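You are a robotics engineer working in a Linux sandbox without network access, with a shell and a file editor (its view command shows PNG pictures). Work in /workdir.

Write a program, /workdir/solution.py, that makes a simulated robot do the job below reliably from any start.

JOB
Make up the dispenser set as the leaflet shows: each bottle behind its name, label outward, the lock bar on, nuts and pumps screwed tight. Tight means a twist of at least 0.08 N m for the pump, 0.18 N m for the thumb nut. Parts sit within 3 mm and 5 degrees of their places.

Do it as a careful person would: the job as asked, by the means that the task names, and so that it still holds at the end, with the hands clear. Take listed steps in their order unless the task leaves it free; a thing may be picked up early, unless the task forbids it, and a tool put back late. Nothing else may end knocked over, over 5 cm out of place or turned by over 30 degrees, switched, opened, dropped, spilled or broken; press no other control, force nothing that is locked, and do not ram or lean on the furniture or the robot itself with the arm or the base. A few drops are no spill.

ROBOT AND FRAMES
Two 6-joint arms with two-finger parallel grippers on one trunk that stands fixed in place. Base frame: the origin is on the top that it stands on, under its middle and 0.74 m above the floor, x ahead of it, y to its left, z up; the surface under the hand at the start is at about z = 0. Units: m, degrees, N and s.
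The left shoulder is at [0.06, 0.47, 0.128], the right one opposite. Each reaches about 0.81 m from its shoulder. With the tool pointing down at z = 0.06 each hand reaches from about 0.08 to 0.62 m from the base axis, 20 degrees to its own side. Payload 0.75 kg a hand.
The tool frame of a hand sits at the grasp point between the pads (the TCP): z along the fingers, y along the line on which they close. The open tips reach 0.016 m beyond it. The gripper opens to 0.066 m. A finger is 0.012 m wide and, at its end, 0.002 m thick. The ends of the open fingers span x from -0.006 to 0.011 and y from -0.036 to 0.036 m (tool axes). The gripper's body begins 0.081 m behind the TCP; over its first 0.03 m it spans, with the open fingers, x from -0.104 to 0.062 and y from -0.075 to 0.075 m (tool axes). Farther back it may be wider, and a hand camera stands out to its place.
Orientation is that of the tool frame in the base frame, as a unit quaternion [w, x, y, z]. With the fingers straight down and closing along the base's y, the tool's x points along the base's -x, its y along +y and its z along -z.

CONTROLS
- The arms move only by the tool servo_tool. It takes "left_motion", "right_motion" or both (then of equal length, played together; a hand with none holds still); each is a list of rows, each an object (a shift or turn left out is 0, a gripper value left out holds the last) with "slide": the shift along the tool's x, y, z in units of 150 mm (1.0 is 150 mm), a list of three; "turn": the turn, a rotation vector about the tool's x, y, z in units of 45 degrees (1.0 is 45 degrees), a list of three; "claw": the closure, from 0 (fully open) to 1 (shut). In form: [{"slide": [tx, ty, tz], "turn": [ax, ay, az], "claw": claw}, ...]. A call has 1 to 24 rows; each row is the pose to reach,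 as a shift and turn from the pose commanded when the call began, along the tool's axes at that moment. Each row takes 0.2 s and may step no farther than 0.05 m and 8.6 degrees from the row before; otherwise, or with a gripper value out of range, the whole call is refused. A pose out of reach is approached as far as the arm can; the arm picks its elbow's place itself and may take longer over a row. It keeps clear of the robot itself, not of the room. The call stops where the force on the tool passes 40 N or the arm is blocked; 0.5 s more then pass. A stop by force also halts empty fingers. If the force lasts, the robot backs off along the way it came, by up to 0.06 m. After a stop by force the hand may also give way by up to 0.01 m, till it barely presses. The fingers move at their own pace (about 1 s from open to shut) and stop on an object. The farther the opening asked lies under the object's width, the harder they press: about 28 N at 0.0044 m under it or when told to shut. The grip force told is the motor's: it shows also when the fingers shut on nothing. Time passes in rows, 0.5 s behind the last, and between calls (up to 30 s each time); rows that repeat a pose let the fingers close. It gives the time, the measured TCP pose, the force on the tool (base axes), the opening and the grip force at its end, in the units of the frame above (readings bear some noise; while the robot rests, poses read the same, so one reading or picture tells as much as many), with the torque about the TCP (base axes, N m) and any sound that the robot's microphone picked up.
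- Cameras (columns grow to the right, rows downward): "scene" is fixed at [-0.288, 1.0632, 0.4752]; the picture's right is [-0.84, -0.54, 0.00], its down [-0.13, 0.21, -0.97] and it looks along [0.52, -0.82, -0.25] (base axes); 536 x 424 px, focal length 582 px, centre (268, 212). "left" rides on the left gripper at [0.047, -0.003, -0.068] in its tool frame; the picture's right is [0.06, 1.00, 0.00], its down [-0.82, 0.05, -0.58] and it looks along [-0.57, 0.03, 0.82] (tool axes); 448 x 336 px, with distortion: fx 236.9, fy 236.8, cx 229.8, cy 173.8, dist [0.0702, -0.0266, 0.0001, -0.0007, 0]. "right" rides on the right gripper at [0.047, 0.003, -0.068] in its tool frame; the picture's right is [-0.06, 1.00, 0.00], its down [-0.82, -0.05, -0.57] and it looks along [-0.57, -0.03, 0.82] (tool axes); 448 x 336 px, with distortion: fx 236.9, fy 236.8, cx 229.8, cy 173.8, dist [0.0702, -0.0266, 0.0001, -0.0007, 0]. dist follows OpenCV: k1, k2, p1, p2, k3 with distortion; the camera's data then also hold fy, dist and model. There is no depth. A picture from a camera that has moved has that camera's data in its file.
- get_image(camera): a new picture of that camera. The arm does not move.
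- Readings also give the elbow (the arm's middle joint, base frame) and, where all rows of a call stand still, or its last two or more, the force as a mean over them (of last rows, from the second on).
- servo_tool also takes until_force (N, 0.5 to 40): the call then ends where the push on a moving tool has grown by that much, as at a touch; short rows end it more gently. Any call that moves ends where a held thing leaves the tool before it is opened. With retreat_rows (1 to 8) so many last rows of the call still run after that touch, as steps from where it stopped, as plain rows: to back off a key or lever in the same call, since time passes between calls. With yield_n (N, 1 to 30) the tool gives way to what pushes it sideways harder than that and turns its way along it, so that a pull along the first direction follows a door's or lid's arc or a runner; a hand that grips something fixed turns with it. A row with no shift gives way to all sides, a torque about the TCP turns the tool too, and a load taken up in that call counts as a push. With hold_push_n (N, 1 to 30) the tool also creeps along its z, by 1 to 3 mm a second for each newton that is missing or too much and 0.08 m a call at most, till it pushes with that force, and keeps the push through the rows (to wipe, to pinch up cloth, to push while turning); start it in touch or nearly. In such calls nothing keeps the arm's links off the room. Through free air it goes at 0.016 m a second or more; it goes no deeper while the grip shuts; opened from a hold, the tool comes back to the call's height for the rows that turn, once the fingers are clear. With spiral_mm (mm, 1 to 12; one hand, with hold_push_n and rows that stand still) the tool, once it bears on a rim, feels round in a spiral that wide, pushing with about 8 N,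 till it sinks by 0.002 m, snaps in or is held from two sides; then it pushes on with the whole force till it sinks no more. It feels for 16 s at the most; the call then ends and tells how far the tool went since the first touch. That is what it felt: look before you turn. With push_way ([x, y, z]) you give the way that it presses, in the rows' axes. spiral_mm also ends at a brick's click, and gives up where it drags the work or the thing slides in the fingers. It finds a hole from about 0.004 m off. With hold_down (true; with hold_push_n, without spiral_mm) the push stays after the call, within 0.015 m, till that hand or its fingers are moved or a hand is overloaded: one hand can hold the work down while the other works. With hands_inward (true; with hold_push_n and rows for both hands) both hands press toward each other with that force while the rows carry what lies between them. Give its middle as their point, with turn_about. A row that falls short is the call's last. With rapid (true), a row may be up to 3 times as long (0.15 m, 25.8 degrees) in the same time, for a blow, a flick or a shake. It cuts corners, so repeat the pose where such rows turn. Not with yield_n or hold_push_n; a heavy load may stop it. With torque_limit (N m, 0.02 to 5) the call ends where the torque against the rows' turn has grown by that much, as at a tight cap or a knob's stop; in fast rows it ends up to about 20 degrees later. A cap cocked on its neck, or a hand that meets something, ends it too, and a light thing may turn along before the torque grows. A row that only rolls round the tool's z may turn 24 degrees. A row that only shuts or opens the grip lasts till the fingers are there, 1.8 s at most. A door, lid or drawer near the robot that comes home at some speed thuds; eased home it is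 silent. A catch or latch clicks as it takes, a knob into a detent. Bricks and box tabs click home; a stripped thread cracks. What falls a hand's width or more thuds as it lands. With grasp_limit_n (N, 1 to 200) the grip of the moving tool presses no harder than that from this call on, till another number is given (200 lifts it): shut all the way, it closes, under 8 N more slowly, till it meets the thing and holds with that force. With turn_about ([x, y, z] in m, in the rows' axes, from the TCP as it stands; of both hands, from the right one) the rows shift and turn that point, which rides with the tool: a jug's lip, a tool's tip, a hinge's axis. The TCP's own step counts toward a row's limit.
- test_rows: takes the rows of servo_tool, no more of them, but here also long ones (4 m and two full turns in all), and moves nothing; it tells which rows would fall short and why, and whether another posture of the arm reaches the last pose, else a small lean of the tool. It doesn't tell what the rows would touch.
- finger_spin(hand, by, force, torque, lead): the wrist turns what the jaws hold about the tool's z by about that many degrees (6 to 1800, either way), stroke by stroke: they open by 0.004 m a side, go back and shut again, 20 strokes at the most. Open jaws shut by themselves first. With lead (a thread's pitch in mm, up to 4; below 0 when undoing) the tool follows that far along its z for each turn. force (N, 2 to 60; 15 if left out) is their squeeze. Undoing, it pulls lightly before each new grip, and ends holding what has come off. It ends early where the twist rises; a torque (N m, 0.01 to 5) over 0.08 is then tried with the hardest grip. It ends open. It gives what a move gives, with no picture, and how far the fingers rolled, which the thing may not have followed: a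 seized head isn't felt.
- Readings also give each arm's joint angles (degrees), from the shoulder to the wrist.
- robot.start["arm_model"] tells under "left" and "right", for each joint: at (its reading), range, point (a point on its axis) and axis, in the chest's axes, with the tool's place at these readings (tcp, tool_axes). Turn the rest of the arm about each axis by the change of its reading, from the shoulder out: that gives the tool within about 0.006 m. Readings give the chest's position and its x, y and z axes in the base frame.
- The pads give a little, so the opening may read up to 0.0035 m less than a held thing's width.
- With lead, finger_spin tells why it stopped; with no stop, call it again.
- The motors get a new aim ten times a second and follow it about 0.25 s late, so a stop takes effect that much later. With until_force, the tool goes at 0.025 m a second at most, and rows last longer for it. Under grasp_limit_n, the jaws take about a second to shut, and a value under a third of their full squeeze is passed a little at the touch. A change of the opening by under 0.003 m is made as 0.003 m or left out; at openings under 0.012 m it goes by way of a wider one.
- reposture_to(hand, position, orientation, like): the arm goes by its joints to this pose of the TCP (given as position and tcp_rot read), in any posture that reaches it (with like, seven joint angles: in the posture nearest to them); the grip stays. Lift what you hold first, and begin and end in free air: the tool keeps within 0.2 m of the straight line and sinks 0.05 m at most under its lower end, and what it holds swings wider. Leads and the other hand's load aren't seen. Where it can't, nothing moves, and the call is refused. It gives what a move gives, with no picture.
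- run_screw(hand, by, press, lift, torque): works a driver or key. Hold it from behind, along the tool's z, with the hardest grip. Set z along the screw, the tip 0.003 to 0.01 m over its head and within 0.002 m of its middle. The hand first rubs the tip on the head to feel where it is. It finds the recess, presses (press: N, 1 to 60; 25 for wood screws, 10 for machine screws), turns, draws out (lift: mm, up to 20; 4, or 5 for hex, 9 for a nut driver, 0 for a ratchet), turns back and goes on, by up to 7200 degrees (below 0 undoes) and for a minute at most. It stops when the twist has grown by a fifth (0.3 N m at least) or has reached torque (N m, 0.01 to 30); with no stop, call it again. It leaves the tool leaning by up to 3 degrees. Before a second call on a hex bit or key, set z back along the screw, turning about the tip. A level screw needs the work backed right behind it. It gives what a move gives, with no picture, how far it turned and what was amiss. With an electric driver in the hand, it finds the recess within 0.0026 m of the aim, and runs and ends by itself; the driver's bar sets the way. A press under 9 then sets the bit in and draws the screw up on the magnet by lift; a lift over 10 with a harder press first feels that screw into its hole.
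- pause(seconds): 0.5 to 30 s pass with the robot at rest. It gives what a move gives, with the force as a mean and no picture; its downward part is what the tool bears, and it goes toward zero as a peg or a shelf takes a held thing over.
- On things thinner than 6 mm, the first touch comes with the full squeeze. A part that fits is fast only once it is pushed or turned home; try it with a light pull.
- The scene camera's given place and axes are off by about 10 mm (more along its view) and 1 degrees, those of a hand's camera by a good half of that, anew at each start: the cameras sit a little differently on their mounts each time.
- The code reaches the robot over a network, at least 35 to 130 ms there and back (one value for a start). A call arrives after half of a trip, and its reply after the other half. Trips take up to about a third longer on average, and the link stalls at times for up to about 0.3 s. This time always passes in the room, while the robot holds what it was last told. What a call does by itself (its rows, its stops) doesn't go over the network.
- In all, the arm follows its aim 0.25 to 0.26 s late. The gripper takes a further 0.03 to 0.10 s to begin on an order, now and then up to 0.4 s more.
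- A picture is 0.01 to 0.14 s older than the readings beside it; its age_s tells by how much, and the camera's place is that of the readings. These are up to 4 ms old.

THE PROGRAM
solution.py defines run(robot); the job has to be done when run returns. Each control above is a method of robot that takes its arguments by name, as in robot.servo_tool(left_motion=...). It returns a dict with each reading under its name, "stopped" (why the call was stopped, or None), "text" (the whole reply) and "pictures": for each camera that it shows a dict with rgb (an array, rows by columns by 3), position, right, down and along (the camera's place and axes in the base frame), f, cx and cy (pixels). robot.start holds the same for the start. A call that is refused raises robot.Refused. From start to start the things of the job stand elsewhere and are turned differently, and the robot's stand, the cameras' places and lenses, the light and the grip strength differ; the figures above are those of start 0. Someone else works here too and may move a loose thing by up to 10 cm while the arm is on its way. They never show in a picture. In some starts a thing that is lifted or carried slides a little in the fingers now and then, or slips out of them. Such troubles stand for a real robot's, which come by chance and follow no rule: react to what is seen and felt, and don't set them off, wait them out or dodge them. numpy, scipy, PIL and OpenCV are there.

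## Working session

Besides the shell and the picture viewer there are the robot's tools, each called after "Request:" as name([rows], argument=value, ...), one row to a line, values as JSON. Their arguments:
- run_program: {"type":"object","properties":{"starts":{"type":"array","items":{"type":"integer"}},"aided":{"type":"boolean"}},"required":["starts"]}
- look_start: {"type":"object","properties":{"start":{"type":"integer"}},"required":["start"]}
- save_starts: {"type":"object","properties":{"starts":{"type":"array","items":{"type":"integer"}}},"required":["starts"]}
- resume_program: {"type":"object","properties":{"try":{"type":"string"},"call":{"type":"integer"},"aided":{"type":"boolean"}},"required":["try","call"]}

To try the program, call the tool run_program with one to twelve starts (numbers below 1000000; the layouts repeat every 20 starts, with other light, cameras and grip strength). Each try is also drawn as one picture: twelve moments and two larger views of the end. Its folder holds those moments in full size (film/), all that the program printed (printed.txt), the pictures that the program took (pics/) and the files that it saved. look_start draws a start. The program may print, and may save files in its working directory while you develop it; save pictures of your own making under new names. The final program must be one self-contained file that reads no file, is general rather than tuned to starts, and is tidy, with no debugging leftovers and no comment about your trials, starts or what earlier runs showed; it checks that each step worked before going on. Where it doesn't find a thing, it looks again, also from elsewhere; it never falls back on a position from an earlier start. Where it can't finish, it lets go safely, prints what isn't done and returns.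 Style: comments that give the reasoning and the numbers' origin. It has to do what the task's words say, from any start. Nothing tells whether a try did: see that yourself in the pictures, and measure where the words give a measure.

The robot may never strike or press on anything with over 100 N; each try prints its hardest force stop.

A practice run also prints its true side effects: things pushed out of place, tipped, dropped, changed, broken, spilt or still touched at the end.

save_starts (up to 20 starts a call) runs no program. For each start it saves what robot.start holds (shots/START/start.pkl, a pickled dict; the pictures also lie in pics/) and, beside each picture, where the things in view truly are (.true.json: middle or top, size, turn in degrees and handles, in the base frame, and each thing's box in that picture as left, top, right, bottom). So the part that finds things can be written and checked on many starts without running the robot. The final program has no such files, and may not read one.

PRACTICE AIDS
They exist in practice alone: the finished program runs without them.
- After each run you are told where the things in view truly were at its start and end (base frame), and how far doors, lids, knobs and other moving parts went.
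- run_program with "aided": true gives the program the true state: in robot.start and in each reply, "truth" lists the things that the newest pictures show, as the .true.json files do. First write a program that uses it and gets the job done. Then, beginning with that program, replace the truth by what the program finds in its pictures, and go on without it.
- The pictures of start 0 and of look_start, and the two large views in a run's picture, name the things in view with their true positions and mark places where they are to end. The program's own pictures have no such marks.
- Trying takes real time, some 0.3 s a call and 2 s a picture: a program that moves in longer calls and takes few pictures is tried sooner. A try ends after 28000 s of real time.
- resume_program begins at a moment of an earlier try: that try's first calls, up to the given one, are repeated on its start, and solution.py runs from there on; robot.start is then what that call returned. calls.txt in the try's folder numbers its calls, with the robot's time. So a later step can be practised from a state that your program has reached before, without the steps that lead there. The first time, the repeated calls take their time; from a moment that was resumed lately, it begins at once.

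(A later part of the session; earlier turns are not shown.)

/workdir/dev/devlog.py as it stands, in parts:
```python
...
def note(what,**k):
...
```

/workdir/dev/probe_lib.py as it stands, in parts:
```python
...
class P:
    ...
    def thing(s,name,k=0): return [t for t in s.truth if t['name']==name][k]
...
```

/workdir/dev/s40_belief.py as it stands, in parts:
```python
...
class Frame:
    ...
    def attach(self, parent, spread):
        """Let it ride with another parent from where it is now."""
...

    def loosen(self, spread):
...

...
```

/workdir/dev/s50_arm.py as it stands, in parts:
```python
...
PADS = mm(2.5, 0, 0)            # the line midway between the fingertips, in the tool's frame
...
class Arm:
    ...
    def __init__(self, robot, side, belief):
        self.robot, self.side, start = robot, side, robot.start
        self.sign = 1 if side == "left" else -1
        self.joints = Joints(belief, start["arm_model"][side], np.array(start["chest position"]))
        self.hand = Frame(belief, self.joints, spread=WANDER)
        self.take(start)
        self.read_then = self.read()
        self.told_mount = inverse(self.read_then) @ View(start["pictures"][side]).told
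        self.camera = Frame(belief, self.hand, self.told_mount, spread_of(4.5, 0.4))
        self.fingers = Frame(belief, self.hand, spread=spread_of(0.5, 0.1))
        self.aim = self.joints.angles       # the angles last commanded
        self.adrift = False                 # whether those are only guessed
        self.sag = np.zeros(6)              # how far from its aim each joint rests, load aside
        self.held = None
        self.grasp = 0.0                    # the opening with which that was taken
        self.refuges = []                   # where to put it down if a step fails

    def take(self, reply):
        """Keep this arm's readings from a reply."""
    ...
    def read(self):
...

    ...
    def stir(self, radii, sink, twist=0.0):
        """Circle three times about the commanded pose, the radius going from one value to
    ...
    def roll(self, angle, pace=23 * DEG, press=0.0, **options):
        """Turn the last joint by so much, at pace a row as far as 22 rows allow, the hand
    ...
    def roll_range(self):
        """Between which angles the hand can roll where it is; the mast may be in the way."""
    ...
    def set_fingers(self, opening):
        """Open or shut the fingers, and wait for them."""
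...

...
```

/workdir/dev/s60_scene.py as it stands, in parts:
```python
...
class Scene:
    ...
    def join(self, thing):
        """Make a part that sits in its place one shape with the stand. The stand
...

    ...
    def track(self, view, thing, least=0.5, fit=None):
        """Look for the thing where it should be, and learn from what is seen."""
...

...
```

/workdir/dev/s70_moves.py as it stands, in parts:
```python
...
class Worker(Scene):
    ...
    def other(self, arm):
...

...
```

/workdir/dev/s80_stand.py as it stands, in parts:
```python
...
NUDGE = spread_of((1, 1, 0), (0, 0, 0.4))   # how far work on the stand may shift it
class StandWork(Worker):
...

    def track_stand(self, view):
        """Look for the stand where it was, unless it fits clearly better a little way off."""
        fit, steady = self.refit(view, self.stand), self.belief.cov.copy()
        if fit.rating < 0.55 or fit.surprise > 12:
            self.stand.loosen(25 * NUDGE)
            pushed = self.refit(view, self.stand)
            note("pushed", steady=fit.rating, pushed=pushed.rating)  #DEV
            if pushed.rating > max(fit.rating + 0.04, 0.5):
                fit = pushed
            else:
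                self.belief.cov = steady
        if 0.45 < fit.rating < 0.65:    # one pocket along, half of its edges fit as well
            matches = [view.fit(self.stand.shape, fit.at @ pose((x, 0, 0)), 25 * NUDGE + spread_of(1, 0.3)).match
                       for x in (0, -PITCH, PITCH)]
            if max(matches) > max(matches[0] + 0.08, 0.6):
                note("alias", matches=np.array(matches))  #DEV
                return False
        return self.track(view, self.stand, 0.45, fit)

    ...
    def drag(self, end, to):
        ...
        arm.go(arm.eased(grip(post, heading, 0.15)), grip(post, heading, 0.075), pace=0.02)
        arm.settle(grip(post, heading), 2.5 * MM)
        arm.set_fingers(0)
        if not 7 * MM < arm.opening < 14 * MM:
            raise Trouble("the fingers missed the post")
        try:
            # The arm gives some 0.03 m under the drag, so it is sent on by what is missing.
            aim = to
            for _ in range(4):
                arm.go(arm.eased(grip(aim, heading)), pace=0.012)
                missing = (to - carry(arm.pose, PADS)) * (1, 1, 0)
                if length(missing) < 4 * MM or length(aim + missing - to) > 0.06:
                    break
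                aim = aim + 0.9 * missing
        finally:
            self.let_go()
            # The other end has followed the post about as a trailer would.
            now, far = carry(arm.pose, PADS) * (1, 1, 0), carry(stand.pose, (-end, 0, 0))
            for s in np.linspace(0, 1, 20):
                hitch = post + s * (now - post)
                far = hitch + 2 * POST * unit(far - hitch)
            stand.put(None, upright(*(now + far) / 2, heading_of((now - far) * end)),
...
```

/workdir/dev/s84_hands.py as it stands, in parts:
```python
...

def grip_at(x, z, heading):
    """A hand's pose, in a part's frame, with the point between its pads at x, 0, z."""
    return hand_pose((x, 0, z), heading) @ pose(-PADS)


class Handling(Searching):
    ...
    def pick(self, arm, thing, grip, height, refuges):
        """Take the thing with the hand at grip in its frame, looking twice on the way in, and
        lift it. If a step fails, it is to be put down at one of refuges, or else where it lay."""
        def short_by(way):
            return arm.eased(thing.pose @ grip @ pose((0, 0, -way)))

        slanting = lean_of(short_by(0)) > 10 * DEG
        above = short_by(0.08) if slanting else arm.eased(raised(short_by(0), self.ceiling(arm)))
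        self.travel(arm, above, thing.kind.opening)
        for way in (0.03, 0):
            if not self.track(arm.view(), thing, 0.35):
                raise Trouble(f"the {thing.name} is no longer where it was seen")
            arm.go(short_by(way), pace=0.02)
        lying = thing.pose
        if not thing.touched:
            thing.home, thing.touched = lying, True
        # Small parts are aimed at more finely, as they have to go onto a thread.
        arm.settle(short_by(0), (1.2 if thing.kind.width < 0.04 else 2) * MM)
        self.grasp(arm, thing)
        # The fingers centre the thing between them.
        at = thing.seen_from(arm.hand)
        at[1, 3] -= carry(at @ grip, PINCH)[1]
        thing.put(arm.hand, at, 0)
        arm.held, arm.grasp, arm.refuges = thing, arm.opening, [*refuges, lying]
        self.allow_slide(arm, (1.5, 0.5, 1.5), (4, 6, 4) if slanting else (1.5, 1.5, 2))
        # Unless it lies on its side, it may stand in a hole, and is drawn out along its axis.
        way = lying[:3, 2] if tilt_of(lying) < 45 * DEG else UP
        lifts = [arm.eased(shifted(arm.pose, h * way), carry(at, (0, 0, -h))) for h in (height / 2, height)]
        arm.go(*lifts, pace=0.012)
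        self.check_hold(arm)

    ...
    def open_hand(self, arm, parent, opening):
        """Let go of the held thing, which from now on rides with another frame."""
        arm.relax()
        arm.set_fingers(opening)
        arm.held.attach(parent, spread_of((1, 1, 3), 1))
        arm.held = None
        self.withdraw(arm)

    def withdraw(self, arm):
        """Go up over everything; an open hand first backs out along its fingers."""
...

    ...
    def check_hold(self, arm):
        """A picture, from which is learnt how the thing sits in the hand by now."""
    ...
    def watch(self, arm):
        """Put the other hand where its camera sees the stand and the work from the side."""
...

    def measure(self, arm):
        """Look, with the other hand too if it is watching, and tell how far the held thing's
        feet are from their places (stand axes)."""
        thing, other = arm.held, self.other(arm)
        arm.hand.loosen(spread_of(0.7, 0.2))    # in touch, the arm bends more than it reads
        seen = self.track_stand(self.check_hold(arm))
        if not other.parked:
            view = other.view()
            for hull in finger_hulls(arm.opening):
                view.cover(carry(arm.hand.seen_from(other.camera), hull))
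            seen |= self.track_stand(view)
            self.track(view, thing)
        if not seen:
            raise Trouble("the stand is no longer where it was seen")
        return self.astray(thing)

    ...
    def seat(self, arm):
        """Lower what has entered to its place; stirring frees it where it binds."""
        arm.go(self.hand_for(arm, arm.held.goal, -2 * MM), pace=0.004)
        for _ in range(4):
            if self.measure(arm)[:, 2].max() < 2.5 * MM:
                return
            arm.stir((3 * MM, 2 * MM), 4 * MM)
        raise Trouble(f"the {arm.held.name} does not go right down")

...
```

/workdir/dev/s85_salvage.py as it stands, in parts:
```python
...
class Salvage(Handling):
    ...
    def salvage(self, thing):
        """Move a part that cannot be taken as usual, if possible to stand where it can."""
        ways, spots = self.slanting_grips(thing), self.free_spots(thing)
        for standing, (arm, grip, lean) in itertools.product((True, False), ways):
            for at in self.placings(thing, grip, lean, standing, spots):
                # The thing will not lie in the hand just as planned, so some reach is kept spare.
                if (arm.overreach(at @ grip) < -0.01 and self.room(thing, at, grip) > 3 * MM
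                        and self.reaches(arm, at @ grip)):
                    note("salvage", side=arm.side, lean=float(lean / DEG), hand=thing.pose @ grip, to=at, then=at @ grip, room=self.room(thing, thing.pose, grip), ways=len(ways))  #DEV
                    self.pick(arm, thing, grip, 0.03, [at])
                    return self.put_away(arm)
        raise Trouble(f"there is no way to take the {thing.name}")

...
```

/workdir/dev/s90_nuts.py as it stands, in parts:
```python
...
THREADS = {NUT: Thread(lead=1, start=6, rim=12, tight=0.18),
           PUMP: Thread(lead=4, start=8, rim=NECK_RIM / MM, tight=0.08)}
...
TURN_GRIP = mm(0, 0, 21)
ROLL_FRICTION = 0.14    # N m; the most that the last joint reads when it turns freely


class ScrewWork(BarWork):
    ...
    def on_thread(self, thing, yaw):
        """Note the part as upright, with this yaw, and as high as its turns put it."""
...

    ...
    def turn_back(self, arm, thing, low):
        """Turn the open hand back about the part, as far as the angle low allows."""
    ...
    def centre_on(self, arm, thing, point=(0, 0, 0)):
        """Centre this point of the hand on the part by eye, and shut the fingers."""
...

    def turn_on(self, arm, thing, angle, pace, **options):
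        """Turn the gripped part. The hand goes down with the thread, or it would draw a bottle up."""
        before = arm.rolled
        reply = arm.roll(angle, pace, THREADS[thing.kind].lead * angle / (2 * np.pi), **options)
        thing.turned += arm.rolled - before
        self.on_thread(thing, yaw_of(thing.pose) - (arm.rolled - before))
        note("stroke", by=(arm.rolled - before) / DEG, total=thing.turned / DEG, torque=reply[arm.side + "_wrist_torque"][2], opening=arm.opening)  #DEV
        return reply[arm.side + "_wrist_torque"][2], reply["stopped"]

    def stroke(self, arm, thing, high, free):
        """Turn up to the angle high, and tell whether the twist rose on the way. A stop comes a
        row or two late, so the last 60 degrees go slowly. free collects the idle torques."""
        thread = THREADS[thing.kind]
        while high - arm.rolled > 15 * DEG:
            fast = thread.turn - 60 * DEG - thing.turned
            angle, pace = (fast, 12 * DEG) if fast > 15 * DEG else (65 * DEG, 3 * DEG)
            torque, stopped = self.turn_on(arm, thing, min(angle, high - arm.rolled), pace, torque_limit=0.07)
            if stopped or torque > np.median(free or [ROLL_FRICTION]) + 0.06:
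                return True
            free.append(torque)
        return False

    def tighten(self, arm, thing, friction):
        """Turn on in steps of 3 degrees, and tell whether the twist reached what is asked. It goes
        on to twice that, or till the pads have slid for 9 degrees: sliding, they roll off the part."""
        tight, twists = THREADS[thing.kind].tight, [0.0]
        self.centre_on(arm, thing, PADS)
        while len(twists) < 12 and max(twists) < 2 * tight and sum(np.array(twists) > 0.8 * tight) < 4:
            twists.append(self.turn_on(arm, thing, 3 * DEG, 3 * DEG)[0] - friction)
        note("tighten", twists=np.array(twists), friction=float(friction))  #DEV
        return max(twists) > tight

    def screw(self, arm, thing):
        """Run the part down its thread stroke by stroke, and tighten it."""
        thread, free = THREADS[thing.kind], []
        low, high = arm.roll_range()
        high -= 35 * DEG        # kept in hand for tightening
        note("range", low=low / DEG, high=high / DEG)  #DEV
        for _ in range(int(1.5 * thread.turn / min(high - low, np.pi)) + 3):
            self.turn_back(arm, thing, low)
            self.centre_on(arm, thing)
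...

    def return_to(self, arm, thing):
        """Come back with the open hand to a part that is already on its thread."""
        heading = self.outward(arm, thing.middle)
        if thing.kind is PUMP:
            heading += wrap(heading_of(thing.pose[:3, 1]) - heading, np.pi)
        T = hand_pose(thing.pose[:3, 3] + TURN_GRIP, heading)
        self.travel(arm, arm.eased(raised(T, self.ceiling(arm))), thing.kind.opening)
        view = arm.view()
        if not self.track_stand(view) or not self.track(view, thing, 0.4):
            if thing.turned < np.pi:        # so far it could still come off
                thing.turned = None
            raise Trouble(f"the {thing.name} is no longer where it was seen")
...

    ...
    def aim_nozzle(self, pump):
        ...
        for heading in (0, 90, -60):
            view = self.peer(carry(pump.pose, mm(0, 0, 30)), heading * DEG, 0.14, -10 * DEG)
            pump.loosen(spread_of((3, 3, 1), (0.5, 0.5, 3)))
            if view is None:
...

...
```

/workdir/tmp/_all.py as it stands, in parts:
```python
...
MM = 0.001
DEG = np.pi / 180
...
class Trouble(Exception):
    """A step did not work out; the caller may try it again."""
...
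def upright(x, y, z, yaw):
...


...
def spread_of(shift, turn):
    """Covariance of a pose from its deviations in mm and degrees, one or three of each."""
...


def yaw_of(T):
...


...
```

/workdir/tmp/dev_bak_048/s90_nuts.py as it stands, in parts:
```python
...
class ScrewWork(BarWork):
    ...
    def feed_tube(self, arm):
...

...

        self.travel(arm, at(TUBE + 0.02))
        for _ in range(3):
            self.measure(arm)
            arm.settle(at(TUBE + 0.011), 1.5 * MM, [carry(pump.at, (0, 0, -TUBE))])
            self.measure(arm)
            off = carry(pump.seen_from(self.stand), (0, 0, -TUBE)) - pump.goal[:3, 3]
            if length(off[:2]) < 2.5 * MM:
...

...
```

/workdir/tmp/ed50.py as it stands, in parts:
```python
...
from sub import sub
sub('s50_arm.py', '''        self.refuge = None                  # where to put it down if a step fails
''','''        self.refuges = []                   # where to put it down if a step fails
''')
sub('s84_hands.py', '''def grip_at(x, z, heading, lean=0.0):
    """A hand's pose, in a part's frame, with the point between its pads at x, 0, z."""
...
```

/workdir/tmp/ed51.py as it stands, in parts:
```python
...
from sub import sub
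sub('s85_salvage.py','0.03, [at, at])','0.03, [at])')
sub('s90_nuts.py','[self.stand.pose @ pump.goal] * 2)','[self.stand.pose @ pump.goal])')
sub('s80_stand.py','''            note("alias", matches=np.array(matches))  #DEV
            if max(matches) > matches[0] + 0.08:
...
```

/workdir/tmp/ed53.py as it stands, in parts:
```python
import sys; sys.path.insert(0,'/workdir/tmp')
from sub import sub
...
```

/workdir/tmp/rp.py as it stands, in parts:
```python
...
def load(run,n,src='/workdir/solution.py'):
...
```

```bash
cd /workdir && ls runs | tail -12; cat tmp/sm.sh tmp/lg.sh; R=$(ls -d runs/050*206* | head -1); echo $R; grep -nE "stroke|tighten|screwed|TROUBLE|DONE|range" $R/dev.txt | cut -c1-200 | sed -n '30,110p'
```

```text
049_start100
049_start102
050_start200
050_start201
050_start202
050_start203
050_start204
050_start205
050_start206
050_start207
050_start208
050_start209
#!/bin/bash
# summary of a run: tmp/sm.sh RUN [from] [to] [width]
awk -v a=${2:-0} -v b=${3:-99999} '$1>=a && $1<=b' /workdir/runs/$1/dev.txt | grep -E "INJECTED|TROUBLE|trouble|hunted|salvage|DONE|left the tool|alias|real|Error|REFUSED" | sed -e "s/'//g" -e 's/{text: //' -e 's/{step: //' -e 's/{name: //' -e 's/the left arm was stopped: injected/inj/' -e 's/the right arm was stopped: injected/inj/' | grep -v "TROUBLE inj" | cut -c1-${4:-260}
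#!/bin/bash
# lg.sh RUN from to pattern
awk -v a=${2:-0} -v b=${3:-99999} '$1>=a && $1<=b' /workdir/runs/$1/dev.txt | grep -E "${4:-stroke|tighten|screwed|gripped|TROUBLE|DONE|nozzle|spiral|measure}" | sed -e "s/'opening'/o/; s/'torque'/t/; s/'by'/by/; s/'squeeze'/sq/; s/CALL servo_tool {'hold_push_n'.*} t [0-9.]* the [a-z]* tool went since the/SPIRAL/; s/'//g" | cut -c1-${5:-150}
runs/050_start206
549:394 stroke {'by': 284.177, 'total': 851.4974, 'torque': 0.08, 'opening': 0.0244}
556:402 stroke {'by': 283.8402, 'total': 1135.3376, 'torque': 0.11, 'opening': 0.0249}
560:407 stroke {'by': 284.1516, 'total': 1419.4892, 'torque': 0.03, 'opening': 0.0244}
565:413 stroke {'by': 284.4477, 'total': 1703.9369, 'torque': 0.08, 'opening': 0.0252}
571:420 stroke {'by': 284.0358, 'total': 1987.9727, 'torque': 0.12, 'opening': 0.0244}
576:426 stroke {'by': 111.684, 'total': 2099.6567, 'torque': 0.13, 'opening': 0.0249}
578:427 stroke {'by': 64.9326, 'total': 2164.5893, 'torque': 0.14, 'opening': 0.0244}
580:428 stroke {'by': 23.5923, 'total': 2188.1816, 'torque': -0.07, 'opening': 0.0244}
587:436 stroke {'by': 2.2656, 'total': 2190.4472, 'torque': 0.36, 'opening': 0.0246}
588:437 stroke {'by': 3.1371, 'total': 2193.5843, 'torque': 0.27, 'opening': 0.0249}
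589:438 stroke {'by': 3.1522, 'total': 2196.7365, 'torque': 0.24, 'opening': 0.0249}
590:439 stroke {'by': 3.1489, 'total': 2199.8855, 'torque': 0.26, 'opening': 0.0249}
591:440 stroke {'by': 2.8819, 'total': 2202.7674, 'torque': 0.22, 'opening': 0.0249}
592:441 stroke {'by': 2.7715, 'total': 2205.5389, 'torque': 0.2, 'opening': 0.0249}
593:442 stroke {'by': 3.482, 'total': 2209.0209, 'torque': 0.11, 'opening': 0.0246}
594:443 stroke {'by': 2.8183, 'total': 2211.8392, 'torque': 0.16, 'opening': 0.0244}
595:444 stroke {'by': 3.0157, 'total': 2214.8549, 'torque': 0.24, 'opening': 0.0244}
596:445 stroke {'by': 2.8253, 'total': 2217.6802, 'torque': 0.25, 'opening': 0.0244}
597:445 tighten {'twists': [0.0, 0.26, 0.17, 0.14, 0.16, 0.12, 0.1, 0.01, 0.06, 0.14, 0.15], 'friction': 0.1}
598:446 screwed {'total': 2217.6802}
600:447 DONE {'step': 'the second thumb nut'}
670:486 range {'low': -160.0, 'high': 125.0}
681:497 stroke {'by': 147.1304, 'total': 147.1304, 'torque': 0.09, 'opening': 0.0308}
688:505 stroke {'by': 176.4863, 'total': 323.6168, 'torque': 0.08, 'opening': 0.0308}
696:514 stroke {'by': 179.3311, 'total': 502.9479, 'torque': 0.07, 'opening': 0.0311}
702:521 stroke {'by': 156.8239, 'total': 659.7718, 'torque': 0.1, 'opening': 0.0308}
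704:522 stroke {'by': 23.5322, 'total': 683.304, 'torque': 0.1, 'opening': 0.0308}
712:531 stroke {'by': 49.7414, 'total': 733.0454, 'torque': -0.05, 'opening': 0.0308}
718:538 stroke {'by': 2.3963, 'total': 735.4417, 'torque': 0.25, 'opening': 0.0311}
719:538 tighten {'twists': [0.0, 0.16], 'friction': 0.09}
720:539 screwed {'total': 735.4417}
722:540 DONE {'step': 'the pump of the shampoo bottle'}
740:552 TROUBLE {'text': 'the fingers missed the pump'}
814:602 range {'low': -160.0, 'high': 125.0}
823:611 stroke {'by': 151.876, 'total': 151.876, 'torque': 0.01, 'opening': 0.0308}
832:621 stroke {'by': 179.9568, 'total': 331.8328, 'torque': 0.1, 'opening': 0.0308}
837:627 stroke {'by': 2.758, 'total': 334.5908, 'torque': 0.11, 'opening': 0.0311}
838:628 stroke {'by': 2.5207, 'total': 337.1115, 'torque': 0.05, 'opening': 0.0311}
839:629 stroke {'by': 3.3462, 'total': 340.4577, 'torque': 0.08, 'opening': 0.0311}
840:630 stroke {'by': 2.9446, 'total': 343.4023, 'torque': 0.08, 'opening': 0.0311}
841:631 stroke {'by': 2.8357, 'total': 346.238, 'torque': 0.11, 'opening': 0.0311}
842:631 tighten {'twists': [0.0, 0.1, 0.04, 0.07, 0.07, 0.1], 'friction': 0.01}
843:632 stroke {'by': -297.5401, 'total': 48.6979, 'torque': -0.08, 'opening': 0.0311}
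852:642 stroke {'by': 283.0303, 'total': 331.7282, 'torque': 0.1, 'opening': 0.0308}
860:651 stroke {'by': 2.692, 'total': 334.4202, 'torque': 0.09, 'opening': 0.0311}
861:652 stroke {'by': 3.1394, 'total': 337.5595, 'torque': 0.12, 'opening': 0.0311}
862:653 stroke {'by': 3.1719, 'total': 340.7315, 'torque': 0.08, 'opening': 0.0311}
863:654 stroke {'by': 2.8179, 'total': 343.5494, 'torque': 0.1, 'opening': 0.0311}
864:654 tighten {'twists': [0.0, 0.08, 0.11, 0.07, 0.09], 'friction': 0.01}
865:655 stroke {'by': -295.7248, 'total': 47.8246, 'torque': -0.11, 'opening': 0.0311}
875:666 stroke {'by': 104.6998, 'total': 152.5244, 'torque': 0.1, 'opening': 0.0308}
882:674 stroke {'by': 2.9614, 'total': 155.4858, 'torque': 0.08, 'opening': 0.0311}
883:675 stroke {'by': 2.9821, 'total': 158.4679, 'torque': 0.07, 'opening': 0.0311}
884:676 stroke {'by': 2.8747, 'total': 161.3426, 'torque': 0.07, 'opening': 0.0311}
885:677 stroke {'by': 3.0994, 'total': 164.442, 'torque': 0.1, 'opening': 0.0311}
886:678 stroke {'by': 2.8616, 'total': 167.3036, 'torque': 0.08, 'opening': 0.0311}
887:679 stroke {'by': 3.3196, 'total': 170.6232, 'torque': 0.08, 'opening': 0.0311}
888:679 tighten {'twists': [0.0, 0.07, 0.06, 0.06, 0.09, 0.07, 0.07], 'friction': 0.01}
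889:680 stroke {'by': -301.8504, 'total': -131.2272, 'torque': -0.03, 'opening': 0.0308}
898:690 stroke {'by': 105.5054, 'total': 105.5054, 'torque': 0.1, 'opening': 0.0308}
905:698 stroke {'by': 2.7997, 'total': 108.3051, 'torque': 0.07, 'opening': 0.0308}
906:699 stroke {'by': 2.7121, 'total': 111.0172, 'torque': 0.06, 'opening': 0.0308}
907:700 stroke {'by': 3.1014, 'total': 114.1186, 'torque': 0.08, 'opening': 0.0308}
908:701 stroke {'by': 2.9493, 'total': 117.0679, 'torque': 0.09, 'opening': 0.0308}
909:702 stroke {'by': 2.8893, 'total': 119.9572, 'torque': 0.12, 'opening': 0.0308}
910:703 stroke {'by': 3.0585, 'total': 123.0157, 'torque': 0.11, 'opening': 0.0308}
911:703 tighten {'twists': [0.0, 0.06, 0.05, 0.07, 0.08, 0.11, 0.1], 'friction': 0.01}
912:704 stroke {'by': -301.3635, 'total': -178.3478, 'torque': -0.03, 'opening': 0.0308}
921:714 stroke {'by': 283.625, 'total': 283.625, 'torque': 0.07, 'opening': 0.0308}
927:721 stroke {'by': 2.5446, 'total': 286.1696, 'torque': 0.11, 'opening': 0.0311}
928:722 stroke {'by': 3.1131, 'total': 289.2827, 'torque': 0.1, 'opening': 0.0311}
929:723 stroke {'by': 2.8126, 'total': 292.0954, 'torque': 0.08, 'opening': 0.0311}
930:724 stroke {'by': 3.1164, 'total': 295.2118, 'torque': 0.06, 'opening': 0.0311}
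931:725 stroke {'by': 2.8002, 'total': 298.012, 'torque': 0.06, 'opening': 0.0311}
932:726 stroke {'by': 3.4898, 'total': 301.5018, 'torque': 0.07, 'opening': 0.0311}
933:727 stroke {'by': 2.7646, 'total': 304.2664, 'torque': 0.08, 'opening': 0.0311}
934:727 tighten {'twists': [0.0, 0.1, 0.09, 0.07, 0.05, 0.05, 0.06, 0.07], 'friction': 0.01}
935:728 stroke {'by': -304.7425, 'total': -0.4762, 'torque': -0.09, 'opening': 0.0311}
944:738 stroke {'by': 282.09, 'total': 282.09, 'torque': 0.1, 'opening': 0.0311}
950:745 stroke {'by': 2.7755, 'total': 284.8655, 'torque': 0.09, 'opening': 0.0308}
951:746 stroke {'by': 3.0283, 'total': 287.8938, 'torque': 0.12, 'opening': 0.0308}
```

```bash
cd /workdir && python3 - <<'E'
import pickle
L=pickle.load(open('runs/050_start206/log.pkl','rb'))['replies']
for n in (436,437,611,621):
    name,k,r=L[n]
    print(n,name,{a:b for a,b in k.items() if 'motion' not in a}, [len(v) for a,v in k.items() if 'motion' in a])
    print(r['text'][:1500])
    print([x for x in r])
    print()
    if n==437: pass
E
```

```text
436 servo_tool {} [4]
time_s: 712.2
left_position: [0.349, 0.0338, 0.1344]
left_tcp_rot: [0.002, 0.766, 0.643, -0.003]
left_wrist_force: [-2.9, 3.7, 2.1]
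left_wrist_torque: [0.08, 0.08, 0.36]
left_opening: 0.0246
left_finger_force: 26.0
left_joint angles: [56.4, 35.4, 0.0, 55.4, 0.2, 89.0, -43.7]
left_elbow: [0.183, 0.2849, 0.3381]
right_position: [0.3386, -0.3207, 0.2356]
right_tcp_rot: [0.02, -0.013, 1.0, -0.018]
right_wrist_force: [0.2, -0.2, -0.1]
right_wrist_torque: [-0.02, 0.03, 0.02]
right_opening: 0.056
right_finger_force: 0.0
right_joint angles: [30.1, -8.9, 0.0, 98.7, -3.0, 89.3, 28.5]
right_elbow: [0.071, -0.464, 0.434]
left joints allow a turn about the tool's z of: [130.0, -220.0]
chest position: [-0.0002, -0.0, 0.1279]
chest axes: [[1.0, 0.0, 0.0], [0.0, 1.0, 0.0], [0.0, 0.0, 1.0]]
['stopped', 'text', 'time_s', 'left_position', 'left_tcp_rot', 'left_wrist_force', 'left_wrist_torque', 'left_opening', 'left_finger_force', 'left_joint angles', 'left_elbow', 'right_position', 'right_tcp_rot', 'right_wrist_force', 'right_wrist_torque', 'right_opening', 'right_finger_force', 'right_joint angles', 'right_elbow', "left joints allow a turn about the tool's z of", 'chest position', 'chest axes', 'pictures']

437 servo_tool {} [4]
time_s: 713.5
left_position: [0.3486, 0.0332, 0.1342]
left_tcp_rot: [0.003, 0.784, 0.621, -0.002]
left_wrist_force: [0.4, -1.1, 4.9]
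left_wrist_torque: [0.19, 0.12, 0.27]
left_opening: 0.0249
left_finger_force: 26.2
left_joint angles: [56.4, 35.4, 0.0, 55.4, 0.2, 88.9, -46.8]
left_elbow: [0.183, 0.2849, 0.3381]
right_position: [0.3386, -0.3207, 0.2356]
right_tcp_rot: [0.02, -0.013, 1.0, -0.018]
right_wrist_force: [-0.8, -0.3, -0.6]
right_wrist_torque: [-0.01, -0.01, -0.01]
right_opening: 0.056
right_finger_force: 0.0
right_joint angles: [30.1, -8.9, 0.0, 98.7, -3.0, 89.3, 28.5]
right_elbow: [0.071, -0.464, 0.434]
left joints allow a turn about the tool's z of: [120.0, -220.0]
chest position: [-0.0002, -0.0, 0.1279]
chest axes: [[1.0, 0.0, 0.0], [0.0, 1.0, 0.0], [0.0, 0.0, 1.0]]
['stopped', 'text', 'time_s', 'left_position', 'left_tcp_rot', 'left_wrist_force', 'left_wrist_torque', 'left_opening', 'left_finger_force', 'left_joint angles', 'left_elbow', 'right_position', 'right_tcp_rot', 'right_wrist_force', 'right_wrist_torque', 'right_opening', 'right_finger_force', 'right_joint angles', 'right_elbow', "left joints allow a turn about the tool's z of", 'chest position', 'chest axes', 'pictures']

611 servo_tool {'torque_limit': 0.07} [15]
time_s: 1036.7
left_position: [0.3352, 0.3186, 0.2335]
left_tcp_rot: [-0.009, -0.006, 1.0, -0.009]
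left_wrist_force: [-0.7, -0.4, -0.6]
left_wrist_torque: [-0.03, 0.02, -0.03]
left_opening: 0.0423
left_finger_force: 0.1
left_joint angles: [28.0, -8.3, 0.0, 98.4, 1.3, 90.4, 28.6]
left_elbow: [0.0743, 0.4631, 0.433]
right_position: [0.2297, 0.0278, 0.1402]
right_tcp_rot: [0.029, 0.438, 0.898, 0.02]
right_wrist_force: [1.8, 5.4, 5.3]
right_wrist_torque: [-0.27, 0.15, 0.01]
right_opening: 0.0308
right_finger_force: 26.9
right_joint angles: [72.5, 34.7, 0.0, 55.5, -3.6, 88.0, 124.6]
right_elbow: [0.126, -0.2602, 0.3411]
right joints allow a turn about the tool's z of: [50.0, -300.0]
chest position: [-0.0002, -0.0, 0.1279]
chest axes: [[1.0, 0.0, 0.0], [0.0, 1.0, 0.0], [0.0, 0.0, 1.0]]
['stopped', 'text', 'time_s', 'left_position', 'left_tcp_rot', 'left_wrist_force', 'left_wrist_torque', 'left_opening', 'left_finger_force', 'left_joint angles', 'left_elbow', 'right_position', 'right_tcp_rot', 'right_wrist_force', 'right_wrist_torque', 'right_opening', 'right_finger_force', 'right_joint angles', 'right_elbow', "right joints allow a turn about the tool's z of", 'chest position', 'chest axes', 'pictures']

621 servo_tool {'torque_limit': 0.07} [18]
time_s: 1054.8
left_position: [0.3352, 0.3186, 0.2335]
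left_tcp_rot: [-0.009, -0.006, 1.0, -0.009]
left_wrist_force: [-0.8, -0.5, 0.2]
left_wrist_torque: [0.05, -0.02, -0.02]
left_opening: 0.0423
left_finger_force: 0.0
left_joint angles: [28.0, -8.3, 0.0, 98.4, 1.3, 90.4, 28.6]
left_elbow: [0.0743, 0.4631, 0.433]
right_position: [0.2295, 0.0273, 0.1382]
right_tcp_rot: [0.028, 0.438, 0.898, 0.017]
right_wrist_force: [0.8, 1.7, 0.8]
right_wrist_torque: [-0.2, -0.05, 0.1]
right_opening: 0.0308
right_finger_force: 26.0
right_joint angles: [72.5, 34.8, 0.0, 55.7, -3.4, 88.0, 124.5]
right_elbow: [0.1261, -0.26, 0.34]
right joints allow a turn about the tool's z of: [50.0, -300.0]
chest position: [-0.0002, -0.0, 0.1279]
chest axes: [[1.0, 0.0, 0.0], [0.0, 1.0, 0.0], [0.0, 0.0, 1.0]]
['stopped', 'text', 'time_s', 'left_position', 'left_tcp_rot', 'left_wrist_force', 'left_wrist_torque', 'left_opening', 'left_finger_force', 'left_joint angles', 'left_elbow', 'right_position', 'right_tcp_rot', 'right_wrist_force', 'right_wrist_torque', 'right_opening', 'right_finger_force', 'right_joint angles', 'right_elbow', "right joints allow a turn about the tool's z of", 'chest position', 'chest axes', 'pictures']
```

```bash
cd /workdir && python3 - <<'E'
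import glob,re,ast,numpy as np
for d in sorted(glob.glob('runs/04[5-9]*')+glob.glob('runs/050*')):
    try: lines=open(d+'/dev.txt').read().split('\n')
    except: continue
    idle={'n':[],'p':[]}
    for l in lines:
        m=re.match(r"\s*\d+ stroke (.*)",l)
        if m:
            k=ast.literal_eval(m[1])
            if k['by']>60 and k['torque']>-0.01:
                idle['n' if k['opening']<0.028 else 'p'].append(k['torque'])
    print(d, *['%s n%d med %.2f sd %.3f min %.2f max %.2f |'%(a,len(v),np.median(v),np.std(v),min(v),max(v)) for a,v in idle.items() if v])
E
```

```text
runs/045_start3 n n9 med 0.09 sd 0.021 min 0.08 max 0.15 |
runs/046_start100 n n21 med 0.10 sd 0.015 min 0.08 max 0.13 |
runs/046_start101 n n18 med 0.09 sd 0.023 min 0.06 max 0.15 | p n9 med 0.08 sd 0.045 min 0.05 max 0.21 |
runs/046_start102 n n19 med 0.10 sd 0.019 min 0.07 max 0.16 |
runs/046_start105
runs/046_start106 n n18 med 0.09 sd 0.022 min 0.06 max 0.15 | p n4 med 0.09 sd 0.016 min 0.07 max 0.11 |
runs/046_start107 n n18 med 0.11 sd 0.023 min 0.05 max 0.14 | p n12 med 0.08 sd 0.019 min 0.04 max 0.11 |
runs/047_start1
runs/047_start10
runs/047_start3
runs/047_start4
runs/047_start8
runs/047_start9
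runs/048_start101
runs/048_start102
runs/048_start105
runs/048_start106
runs/048_start13
runs/048_start14
runs/049_start100 n n19 med 0.10 sd 0.022 min 0.06 max 0.15 |
runs/049_start102 n n18 med 0.10 sd 0.019 min 0.07 max 0.14 | p n12 med 0.07 sd 0.025 min 0.04 max 0.14 |
runs/050_start200 n n18 med 0.10 sd 0.021 min 0.06 max 0.15 |
runs/050_start201 n n18 med 0.11 sd 0.022 min 0.06 max 0.14 | p n12 med 0.09 sd 0.021 min 0.05 max 0.12 |
runs/050_start202 n n18 med 0.11 sd 0.028 min 0.05 max 0.17 | p n13 med 0.09 sd 0.036 min 0.03 max 0.17 |
runs/050_start203 n n18 med 0.09 sd 0.027 min 0.03 max 0.16 | p n12 med 0.08 sd 0.018 min 0.06 max 0.12 |
runs/050_start204 n n18 med 0.11 sd 0.030 min 0.05 max 0.18 | p n13 med 0.07 sd 0.014 min 0.05 max 0.10 |
runs/050_start205 n n18 med 0.11 sd 0.022 min 0.07 max 0.16 | p n12 med 0.08 sd 0.012 min 0.07 max 0.11 |
runs/050_start206 n n18 med 0.11 sd 0.024 min 0.03 max 0.14 | p n13 med 0.09 sd 0.026 min 0.01 max 0.10 |
runs/050_start207 n n18 med 0.10 sd 0.020 min 0.07 max 0.14 | p n13 med 0.08 sd 0.026 min 0.03 max 0.14 |
runs/050_start208 n n18 med 0.09 sd 0.027 min 0.05 max 0.15 | p n13 med 0.11 sd 0.017 min 0.09 max 0.14 |
runs/050_start209 n n18 med 0.11 sd 0.026 min 0.08 max 0.18 | p n12 med 0.08 sd 0.020 min 0.04 max 0.12 |
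```

```bash
cd /workdir && python3 - <<'E'
import sys; sys.path.insert(0,'/workdir/tmp'); from sub import sub
sub('s90_nuts.py','pump.loosen(spread_of((3, 3, 1), (0.5, 0.5, 3)))','pump.loosen(spread_of((3, 3, 4), (0.5, 0.5, 3)))')
sub('s84_hands.py','''        for way in (0.03, 0):
            if not''','''        for way in (0.03, 0):
            thing.loosen(spread_of(1.5, 1))     # what counts here is its place from this hand
            if not''')
sub('s80_stand.py','''    def track_stand(self, view):
        """Look for the stand where it was, unless it fits clearly better a little way off."""''','''    def track_stand(self, view, least=0.45):
        """Look for the stand where it was, unless it fits clearly better a little way off."""''',
'return self.track(view, self.stand, 0.45, fit)','return self.track(view, self.stand, least, fit)')
sub('s84_hands.py','''        seen = self.track_stand(self.check_hold(arm))
        if not other.parked:''','''        seen = self.track_stand(self.check_hold(arm), GLIMPSE)
        if not seen and other.parked:
            self.watch(arm)
        if not other.parked:''',
'''def grip_at(x, z, heading):''','''GLIMPSE = 0.35      # from close by the stand is half in shadow, and a true fit may be rated this low


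def grip_at(x, z, heading):''',
'arm.opening, [*refuges, lying]','arm.opening, list(refuges) or [lying]',
'it is to be put down at one of refuges, or else where it lay."""','it is to be put down at one of refuges; with none, where it lay."""',
'''        for _ in range(4):
            if self.measure(arm)[:, 2].max() < 2.5 * MM:
                return
            arm.stir((3 * MM, 2 * MM), 4 * MM)
        raise Trouble(f"the {arm.held.name} does not go right down")
''','''        for _ in range(3):
            if self.measure(arm)[:, 2].max() < 2.5 * MM:
                break
            arm.stir((3 * MM, 2 * MM), 4 * MM)
''',
'"""Lower what has entered to its place; stirring frees it where it binds."""','''"""Lower what has entered to its place; stirring frees it where it binds. Whether
        it is right down shows best once the hand is off it."""''',
'arm.held.attach(parent, spread_of((1, 1, 3), 1))','arm.held.attach(parent, spread_of((2, 2, 3), 2))')
sub('s85_salvage.py','self.pick(arm, thing, grip, 0.03, [at])','self.pick(arm, thing, grip, 0.03, [at, thing.pose])')
sub('s90_nuts.py','if not self.track_stand(view) or not self.track(view, thing, 0.4):','if not self.track_stand(view, GLIMPSE) or not self.track(view, thing, 0.4):')
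sub('s50_arm.py','''        self.refuges = []                   # where to put it down if a step fails
''','''        self.refuges = []                   # where to put it down if a step fails
        self.idle = [0.11, 0.11]            # N m that the last joint reads when it turns freely
''')
s=open('dev/s90_nuts.py').read()
a=s.index('    def turn_on(self'); b=s.index('    def return_to(self')
s=s[:a]+'''    def turn_on(self, arm, thing, angle, pace, **options):
        """Turn the gripped part. The hand goes down with the thread, or it would draw a bottle up.
        Tells the twist beyond the joint's friction at the end, and whether the turn was stopped."""
        before = arm.rolled
        reply = arm.roll(angle, pace, THREADS[thing.kind].lead * angle / (2 * np.pi), **options)
        thing.turned += arm.rolled - before
        self.on_thread(thing, yaw_of(thing.pose) - (arm.rolled - before))
        note("stroke", by=(arm.rolled - before) / DEG, total=thing.turned / DEG, torque=reply[arm.side + "_wrist_torque"][2], opening=arm.opening)  #DEV
        return reply[arm.side + "_wrist_torque"][2] - np.median(arm.idle), reply["stopped"]

    def stroke(self, arm, thing, high):
        """Turn up to the angle high, and tell whether the twist rose on the way. A stop comes
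        a row or two late, so the last 60 degrees go slowly."""
        thread = THREADS[thing.kind]
        while high - arm.rolled > 15 * DEG:
            fast = thread.turn - 60 * DEG - thing.turned
            angle, pace = (fast, 12 * DEG) if fast > 15 * DEG else (65 * DEG, 3 * DEG)
            twist, stopped = self.turn_on(arm, thing, min(angle, high - arm.rolled), pace, torque_limit=0.07)
            if stopped or twist > TWIST_NOISE:
                return True
            arm.idle.append(twist + np.median(arm.idle))
        return False

    def tighten(self, arm, thing):
        """Turn on in steps of 3 degrees, and tell the highest twist. It goes on to twice what
        is asked, or till the pads have slid for 9 degrees: sliding, they roll off the part."""
        tight, twists = THREADS[thing.kind].tight, [0.0]
        self.centre_on(arm, thing, PADS)
        while len(twists) < 12 and max(twists) < 2 * tight and sum(np.array(twists) > SLIDING) < 4:
            twists.append(self.turn_on(arm, thing, 3 * DEG, 3 * DEG)[0])
        note("tighten", twists=np.array(twists), friction=float(np.median(arm.idle)))  #DEV
        arm.set_fingers(thing.kind.opening)
        return max(twists)

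    def screw(self, arm, thing):
        """Run the part down its thread stroke by stroke, and tighten it."""
        thread, peaks = THREADS[thing.kind], []
        low, high = arm.roll_range()
        high -= 35 * DEG        # kept in hand for tightening
        note("range", low=low / DEG, high=high / DEG)  #DEV
        for _ in range(40):
            if thing.turned > 1.5 * thread.turn or len(peaks) == 6:
                break
            self.turn_back(arm, thing, low)
            self.centre_on(arm, thing)
            risen = self.stroke(arm, thing, high)
            self.stand.loosen(NUDGE)
            if risen and thing.turned < 0.75 * thread.turn:     # too soon: it may have jammed askew
                self.turn_on(arm, thing, max(low - arm.rolled, -thing.turned - 45 * DEG), 12 * DEG)
                thing.turned, risen = max(0, thing.turned), False
                peaks.append(0)
            arm.set_fingers(thing.kind.opening)
            if risen:
                peaks.append(self.tighten(arm, thing))
                # A twist that is only just enough has to be read in three grips.
                if peaks[-1] > thread.tight + TWIST_NOISE or sum(np.array(peaks) > thread.tight) == 3:
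                    note("screwed", total=thing.turned / DEG)  #DEV
                    thing.goal = upright(*thing.goal[:3, 3], yaw_of(thing.at))
                    self.join(thing)
                    return self.withdraw(arm)
        if not 0 < thing.turned <= 1.5 * thread.turn:       # it is not on its thread
            thing.turned = None
        raise Trouble(f"the {thing.name} does not get tight")

'''+s[b:]
s=s.replace('ROLL_FRICTION = 0.14    # N m; the most that the last joint reads when it turns freely\n','''TWIST_NOISE = 0.06      # N m; three times the scatter of the torque readings
SLIDING = 0.145         # N m; about what the pads pass on while they slide
''')
open('dev/s90_nuts.py','w').write(s)
E
python3 build.py; bash tmp/lg.sh 050_start200 440 720 "examine|hunted|TROUBLE|salvage|REFUSED|DONE" 200 | head -90
```

```text
2436 lines
471 TROUBLE {text: the stand is no longer where it was seen}
488 TROUBLE {text: the stand is no longer where it was seen}
496 TROUBLE {text: the pump has slipped out of the fingers}
504    examine pump [377.4 -342.2 36.9] yaw 171.7 tilt 54.8 r0.56/v0.5
506    examine pump [359.9 -301.4 1.3] yaw 85.6 tilt 7.5 r0.61/v0.5 r0.00/v0.0
508    examine pump [377.4 -343.1 33.6] yaw 175.8 tilt 70.5 r0.53/v0.4 r0.00/v0.0 r0.57/v0.5
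508 hunted {name: pump, at: [377.4 -343.1 33.6] yaw 175.8 tilt 70.5}
508 TROUBLE {text: there is no way to take the pump}
513    examine pump [378.6 -342.4 32.2] yaw 170.9 tilt 70.4 r0.58/v0.5
515    examine pump [413.4 -309.4 18.0] yaw 178.9 tilt 84.6 r0.51/v0.6 r0.00/v0.0
517    examine pump [446.6 -344.6 35.7] yaw -167.1 tilt 76.0 r0.61/v0.5 r0.00/v0.0 r0.59/v0.4
517 hunted {name: pump, at: [446.6 -344.6 35.7] yaw -167.1 tilt 76.0}
517 TROUBLE {text: there is no way to take the pump}
522    examine pump [446.5 -344.0 40.3] yaw -176.7 tilt 77.5 r0.61/v0.5
524    examine pump [481.3 -308.7 25.1] yaw 119.8 tilt 83.8 r0.48/v0.6 r0.00/v0.0
526    examine pump [480.1 -308.5 27.7] yaw 117.0 tilt 82.2 r0.00/v0.0 r0.49/v0.6 r0.00/v0.0
528    examine pump [497.5 -298.2 27.0] yaw 37.1 tilt 80.7 r0.58/v0.6 r0.00/v0.0 r0.44/v0.9 r0.00/v0.0
530    examine pump [535.2 -275.1 24.3] yaw -39.1 tilt 79.0 r0.60/v0.8
532    examine pump [538.8 -274.5 25.3] yaw -22.3 tilt 79.0 r0.51/v1.0 r0.60/v0.8
534    examine pump [542.7 -302.0 22.0] yaw -59.7 tilt 67.2 r0.38/v1.0 r0.46/v1.0 r0.36/v0.3
536    examine pump [416.7 -188.1 22.8] yaw 46.7 tilt 76.7 r0.62/v0.4
538    examine pump [426.1 -183.1 13.5] yaw 66.6 tilt 86.6 r0.31/v0.9 r0.62/v0.4
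540    examine pump [465.5 -184.8 18.4] yaw -179.7 tilt 89.0 r0.46/v0.9 r0.37/v0.9 r0.44/v0.3
542    examine pump [509.7 -364.4 2.9] yaw -173.2 tilt 18.9 r0.54/v0.9
544    examine pump [468.7 -369.5 35.6] yaw 155.5 tilt 73.1 r0.49/v0.7 r0.38/v0.7
546    examine pump [481.5 -347.1 29.3] yaw 67.6 tilt 85.4 r0.57/v0.4 r0.00/v0.0 r0.33/v0.2
548    examine pump [162.6 -2.9 120.7] yaw 8.0 tilt 0.1 r0.00/v0.0 r0.00/v0.0 r0.00/v0.0 r0.00/v0.0
550    examine pump [238.3 -272.0 15.3] yaw 172.2 tilt 88.7 r0.51/v0.7
552    examine pump [162.6 -2.9 120.7] yaw 8.0 tilt 0.1 r0.00/v0.0 r0.00/v0.0
553 TROUBLE {text: the right arm was stopped: stopped in row 6 (right hand): the arm was blocked (upper arm on something outsi}
554 TROUBLE {text: the right hand cannot reach [ 0.204 -0.278  0.212]}
554 TROUBLE {text: the right hand cannot reach [ 0.204 -0.277  0.212]}
554 TROUBLE {text: the right hand cannot reach [ 0.204 -0.277  0.212]}
554 TROUBLE {text: the right hand cannot reach [ 0.204 -0.277  0.212]}
554 TROUBLE {text: the right hand cannot reach [ 0.204 -0.277  0.212]}
554 TROUBLE {text: the right hand cannot reach [ 0.204 -0.277  0.212]}
554 TROUBLE {text: the right hand cannot reach [ 0.204 -0.277  0.212]}
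554 TROUBLE {text: the right hand cannot reach [ 0.204 -0.277  0.212]}
554 TROUBLE {text: the right hand cannot reach [ 0.204 -0.277  0.212]}
554 TROUBLE {text: the right hand cannot reach [ 0.204 -0.277  0.212]}
554 TROUBLE {text: the right hand cannot reach [ 0.204 -0.277  0.212]}
554 TROUBLE {text: the right hand cannot reach [ 0.204 -0.277  0.212]}
554 TROUBLE {text: the right hand cannot reach [ 0.204 -0.277  0.212]}
554 TROUBLE {text: the right hand cannot reach [ 0.204 -0.277  0.212]}
```

```bash
cd /workdir && cat tmp/rp.py; cat tmp/x1.py | head -30; cat tmp/vm.py | head -30; ls tmp/*.py | head -80
```

```text
"""rp.py RUN from to: replay to call `from` with the run's own program, then go on with the present solution.py's code"""
import sys,os,io,pickle,shutil
sys.path.insert(0,'/workdir'); import replay
def load(run,n,src='/workdir/solution.py'):
    d=os.path.abspath('/workdir/runs/'+run); cache=f'{d}/state{n}.bin'
    if not os.path.exists(cache): open(cache,'wb').write(replay.state_at(d,n))
    g={'__name__':'sol'}; exec(compile(open(src).read(),src,'exec'),g)
    f=replay.Fake(d)
    class U(pickle.Unpickler):
        def persistent_load(s,k): return f if k=='robot' else None if k=='none' else g.get(k) or g['Job']
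    job=U(io.BytesIO(open(cache,'rb').read())).load(); g['_Dev'].scene=job; g['_Dev'].calls=n
    return g,job,f
def look(g,job,f,n):
    r=f.load(n); side=list(r['pictures'])[0]; arm=getattr(job,side); g['_Dev'].calls=n
    for k in range(n,0,-1):
        if isinstance(f.R[k][2],dict) and side+'_position' in f.R[k][2]: arm.take(f.R[k][2]); break
    return arm.view(r['pictures'][side])
from rp import *
for run,calls,k in (('050_start201',(450,452,454),0),('050_start206',(544,546,548),1)):
  for name,first,each in (('old',(3,3,1),0),('z4+2',(3,3,4),2)):
    g,job,f=load(run,calls[0]); sp=g['spread_of']; pump=job.pumps[k]; g['_Dev'].lines.clear()
    for i,n in enumerate(calls):
        v=look(g,job,f,n)
        pump.loosen(sp(first,(0.5,0.5,3)) if i==0 else sp(each,each/2))
        job.track(v,pump,0.35)
        if i==0: job.find_nozzle(v,pump); job.track(v,pump)
    print(run,name); print('\n'.join(l for l in g['_Dev'].lines if 'nozzle' not in l)); print('   rel z',(pump.seen_from(job.right.hand)[:3,3]*1000).round(1))
"""vm.py DIR cols scale [calls... | a-b]"""
import sys,glob,cv2,numpy as np,os
d=sys.argv[1]; fs=sorted(glob.glob(d+'/v*.jpg')); n=lambda f:int(os.path.basename(f)[1:-4])
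if len(sys.argv)>4:
    sel=[]
    for a in sys.argv[4:]:
        lo,hi=(a.split('-')*2)[:2]; sel+=[f for f in fs if int(lo)<=n(f)<=int(hi)]
    fs=sel
cols=int(sys.argv[2]); s=float(sys.argv[3])
ims=[cv2.resize(cv2.imread(f),(int(448*s),int(336*s)),interpolation=cv2.INTER_AREA) for f in fs]
while len(ims)%cols: ims.append(ims[0]*0)
cv2.imwrite('/workdir/tmp/m.png',np.vstack([np.hstack(ims[i:i+cols]) for i in range(0,len(ims),cols)]))
tmp/_all.py
tmp/a1.py
tmp/a2.py
tmp/a3.py
tmp/a4.py
tmp/a5.py
tmp/crop.py
tmp/ds.py
tmp/ed50.py
tmp/ed51.py
tmp/ed52.py
tmp/ed53.py
tmp/f1.py
tmp/f2.py
tmp/f3.py
tmp/f4.py
tmp/f5.py
tmp/f6.py
tmp/f7.py
tmp/f8.py
tmp/g1.py
tmp/g2.py
tmp/g3.py
tmp/g4.py
tmp/h1.py
tmp/h2.py
tmp/i1.py
tmp/i2.py
tmp/lay.py
tmp/mkds.py
tmp/mont.py
tmp/noz.py
tmp/nutfit.py
tmp/p1.py
tmp/p2.py
tmp/p3.py
tmp/q1.py
tmp/q2.py
tmp/q3.py
tmp/r1.py
tmp/rd.py
tmp/rp.py
tmp/s50_arm_jointspace.py
tmp/sheet.py
tmp/show.py
tmp/sol047.py
tmp/sub.py
tmp/views.py
tmp/vm.py
tmp/x1.py
tmp/x2.py
```

```bash
cd /workdir && for d in runs/04[6-9]* runs/050*; do grep -B1 -E "^ *[0-9]+ hunted" $d/dev.txt | grep examine | sed "s|^|${d#runs/} |" ; done | cut -c1-170 | grep -E "pump|nut" | awk '{$3="";print}' | head -90
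```

```text
049_start100 401  thumb nut [303.8 282.5 3.1] yaw 1.4 tilt 3.3 r0.77/v1.0 r0.71/v1.0 r0.64/v1.0
049_start100 527  thumb nut [310.6 26.4 134.2] yaw 1.3 tilt 1.5 r0.83/v0.8 r0.72/v0.8 r0.74/v0.6
049_start100 563  thumb nut [202.2 164.6 11.9] yaw 152.8 tilt 89.1 r0.68/v1.0 r0.71/v1.0 r0.68/v1.0
049_start100 591  thumb nut [420.2 306.1 4.1] yaw 0.4 tilt 2.8 r0.79/v1.0 r0.73/v1.0 r0.67/v1.0
049_start100 721  pump [245.1 -87.8 16.0] yaw -131.1 tilt 88.1 r0.66/v0.9 r0.61/v0.9 r0.64/v0.9
049_start102 393  thumb nut [227.6 96.1 10.8] yaw -39.0 tilt 89.4 r0.76/v1.0 r0.66/v1.0 r0.71/v0.8
049_start102 422  thumb nut [419.0 285.3 16.5] yaw -60.7 tilt 88.8 r0.83/v1.0 r0.67/v1.0 r0.64/v1.0
049_start102 453  thumb nut [413.0 282.5 2.7] yaw 2.2 tilt 3.1 r0.78/v1.0 r0.74/v1.0 r0.66/v1.0
049_start102 572  thumb nut [317.3 91.7 -4.1] yaw -0.0 tilt 2.9 r0.79/v1.0 r0.71/v1.0 r0.75/v1.0
049_start102 602  thumb nut [313.0 260.3 3.0] yaw -0.6 tilt 2.9 r0.77/v1.0 r0.69/v1.0 r0.67/v1.0
049_start102 740  pump [199.0 -122.8 16.4] yaw 23.0 tilt 79.4 r0.62/v1.0 r0.57/v0.9 r0.65/v1.0
049_start102 781  pump [140.8 -4.0 125.6] yaw 114.4 tilt 1.5 r0.75/v1.0 r0.75/v1.0 r0.74/v1.0
049_start102 908  pump [203.9 5.0 124.4] yaw 9.6 tilt 0.5 r0.78/v1.0 r0.65/v1.0 r0.68/v1.0
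049_start102 1029  pump [361.3 -268.1 96.1] yaw -97.5 tilt 0.9 r0.80/v1.0 r0.57/v1.0 r0.63/v0.6
050_start200 346  thumb nut [317.9 298.7 3.4] yaw 0.4 tilt 2.7 r0.79/v1.0 r0.70/v1.0 r0.67/v1.0
050_start200 508  pump [377.4 -343.1 33.6] yaw 175.8 tilt 70.5 r0.53/v0.4 r0.00/v0.0 r0.57/v0.5
050_start200 517  pump [446.6 -344.6 35.7] yaw -167.1 tilt 76.0 r0.61/v0.5 r0.00/v0.0 r0.59/v0.4
050_start201 472  pump [448.1 -274.8 96.1] yaw -98.8 tilt 1.1 r0.77/v1.0 r0.71/v1.0 r0.75/v1.0
050_start204 443  thumb nut [425.1 313.7 3.3] yaw -0.7 tilt 2.4 r0.81/v1.0 r0.70/v1.0 r0.69/v1.0
050_start205 471  pump [291.4 28.2 123.7] yaw -155.8 tilt 1.5 r0.78/v1.0 r0.54/v1.0 r0.71/v0.9
050_start205 704  pump [164.0 -5.0 126.9] yaw -155.9 tilt 0.8 r0.74/v1.0 r0.65/v1.0 r0.76/v1.0
050_start206 564  pump [364.4 -294.2 98.0] yaw -92.5 tilt 2.0 r0.80/v1.0 r0.60/v1.0 r0.80/v1.0
050_start206 796  pump [224.4 20.5 122.2] yaw -133.6 tilt 0.5 r0.76/v1.0 r0.64/v1.0 r0.73/v1.0
050_start206 841  pump [224.4 19.3 124.0] yaw 10.6 tilt 0.2 r0.79/v1.0 r0.61/v1.0 r0.67/v1.0
050_start206 875  pump [223.1 19.3 126.5] yaw 11.5 tilt 0.6 r0.72/v1.0 r0.61/v1.0 r0.64/v1.0
050_start206 913  pump [221.9 19.6 125.8] yaw 11.1 tilt 0.7 r0.77/v1.0 r0.57/v1.0 r0.69/v1.0
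050_start206 950  pump [223.7 21.9 125.4] yaw 10.1 tilt 1.1 r0.75/v1.0 r0.63/v1.0 r0.67/v1.0
050_start209 269  thumb nut [280.8 284.1 4.1] yaw -0.3 tilt 3.0 r0.79/v1.0 r0.73/v1.0 r0.70/v1.0
```

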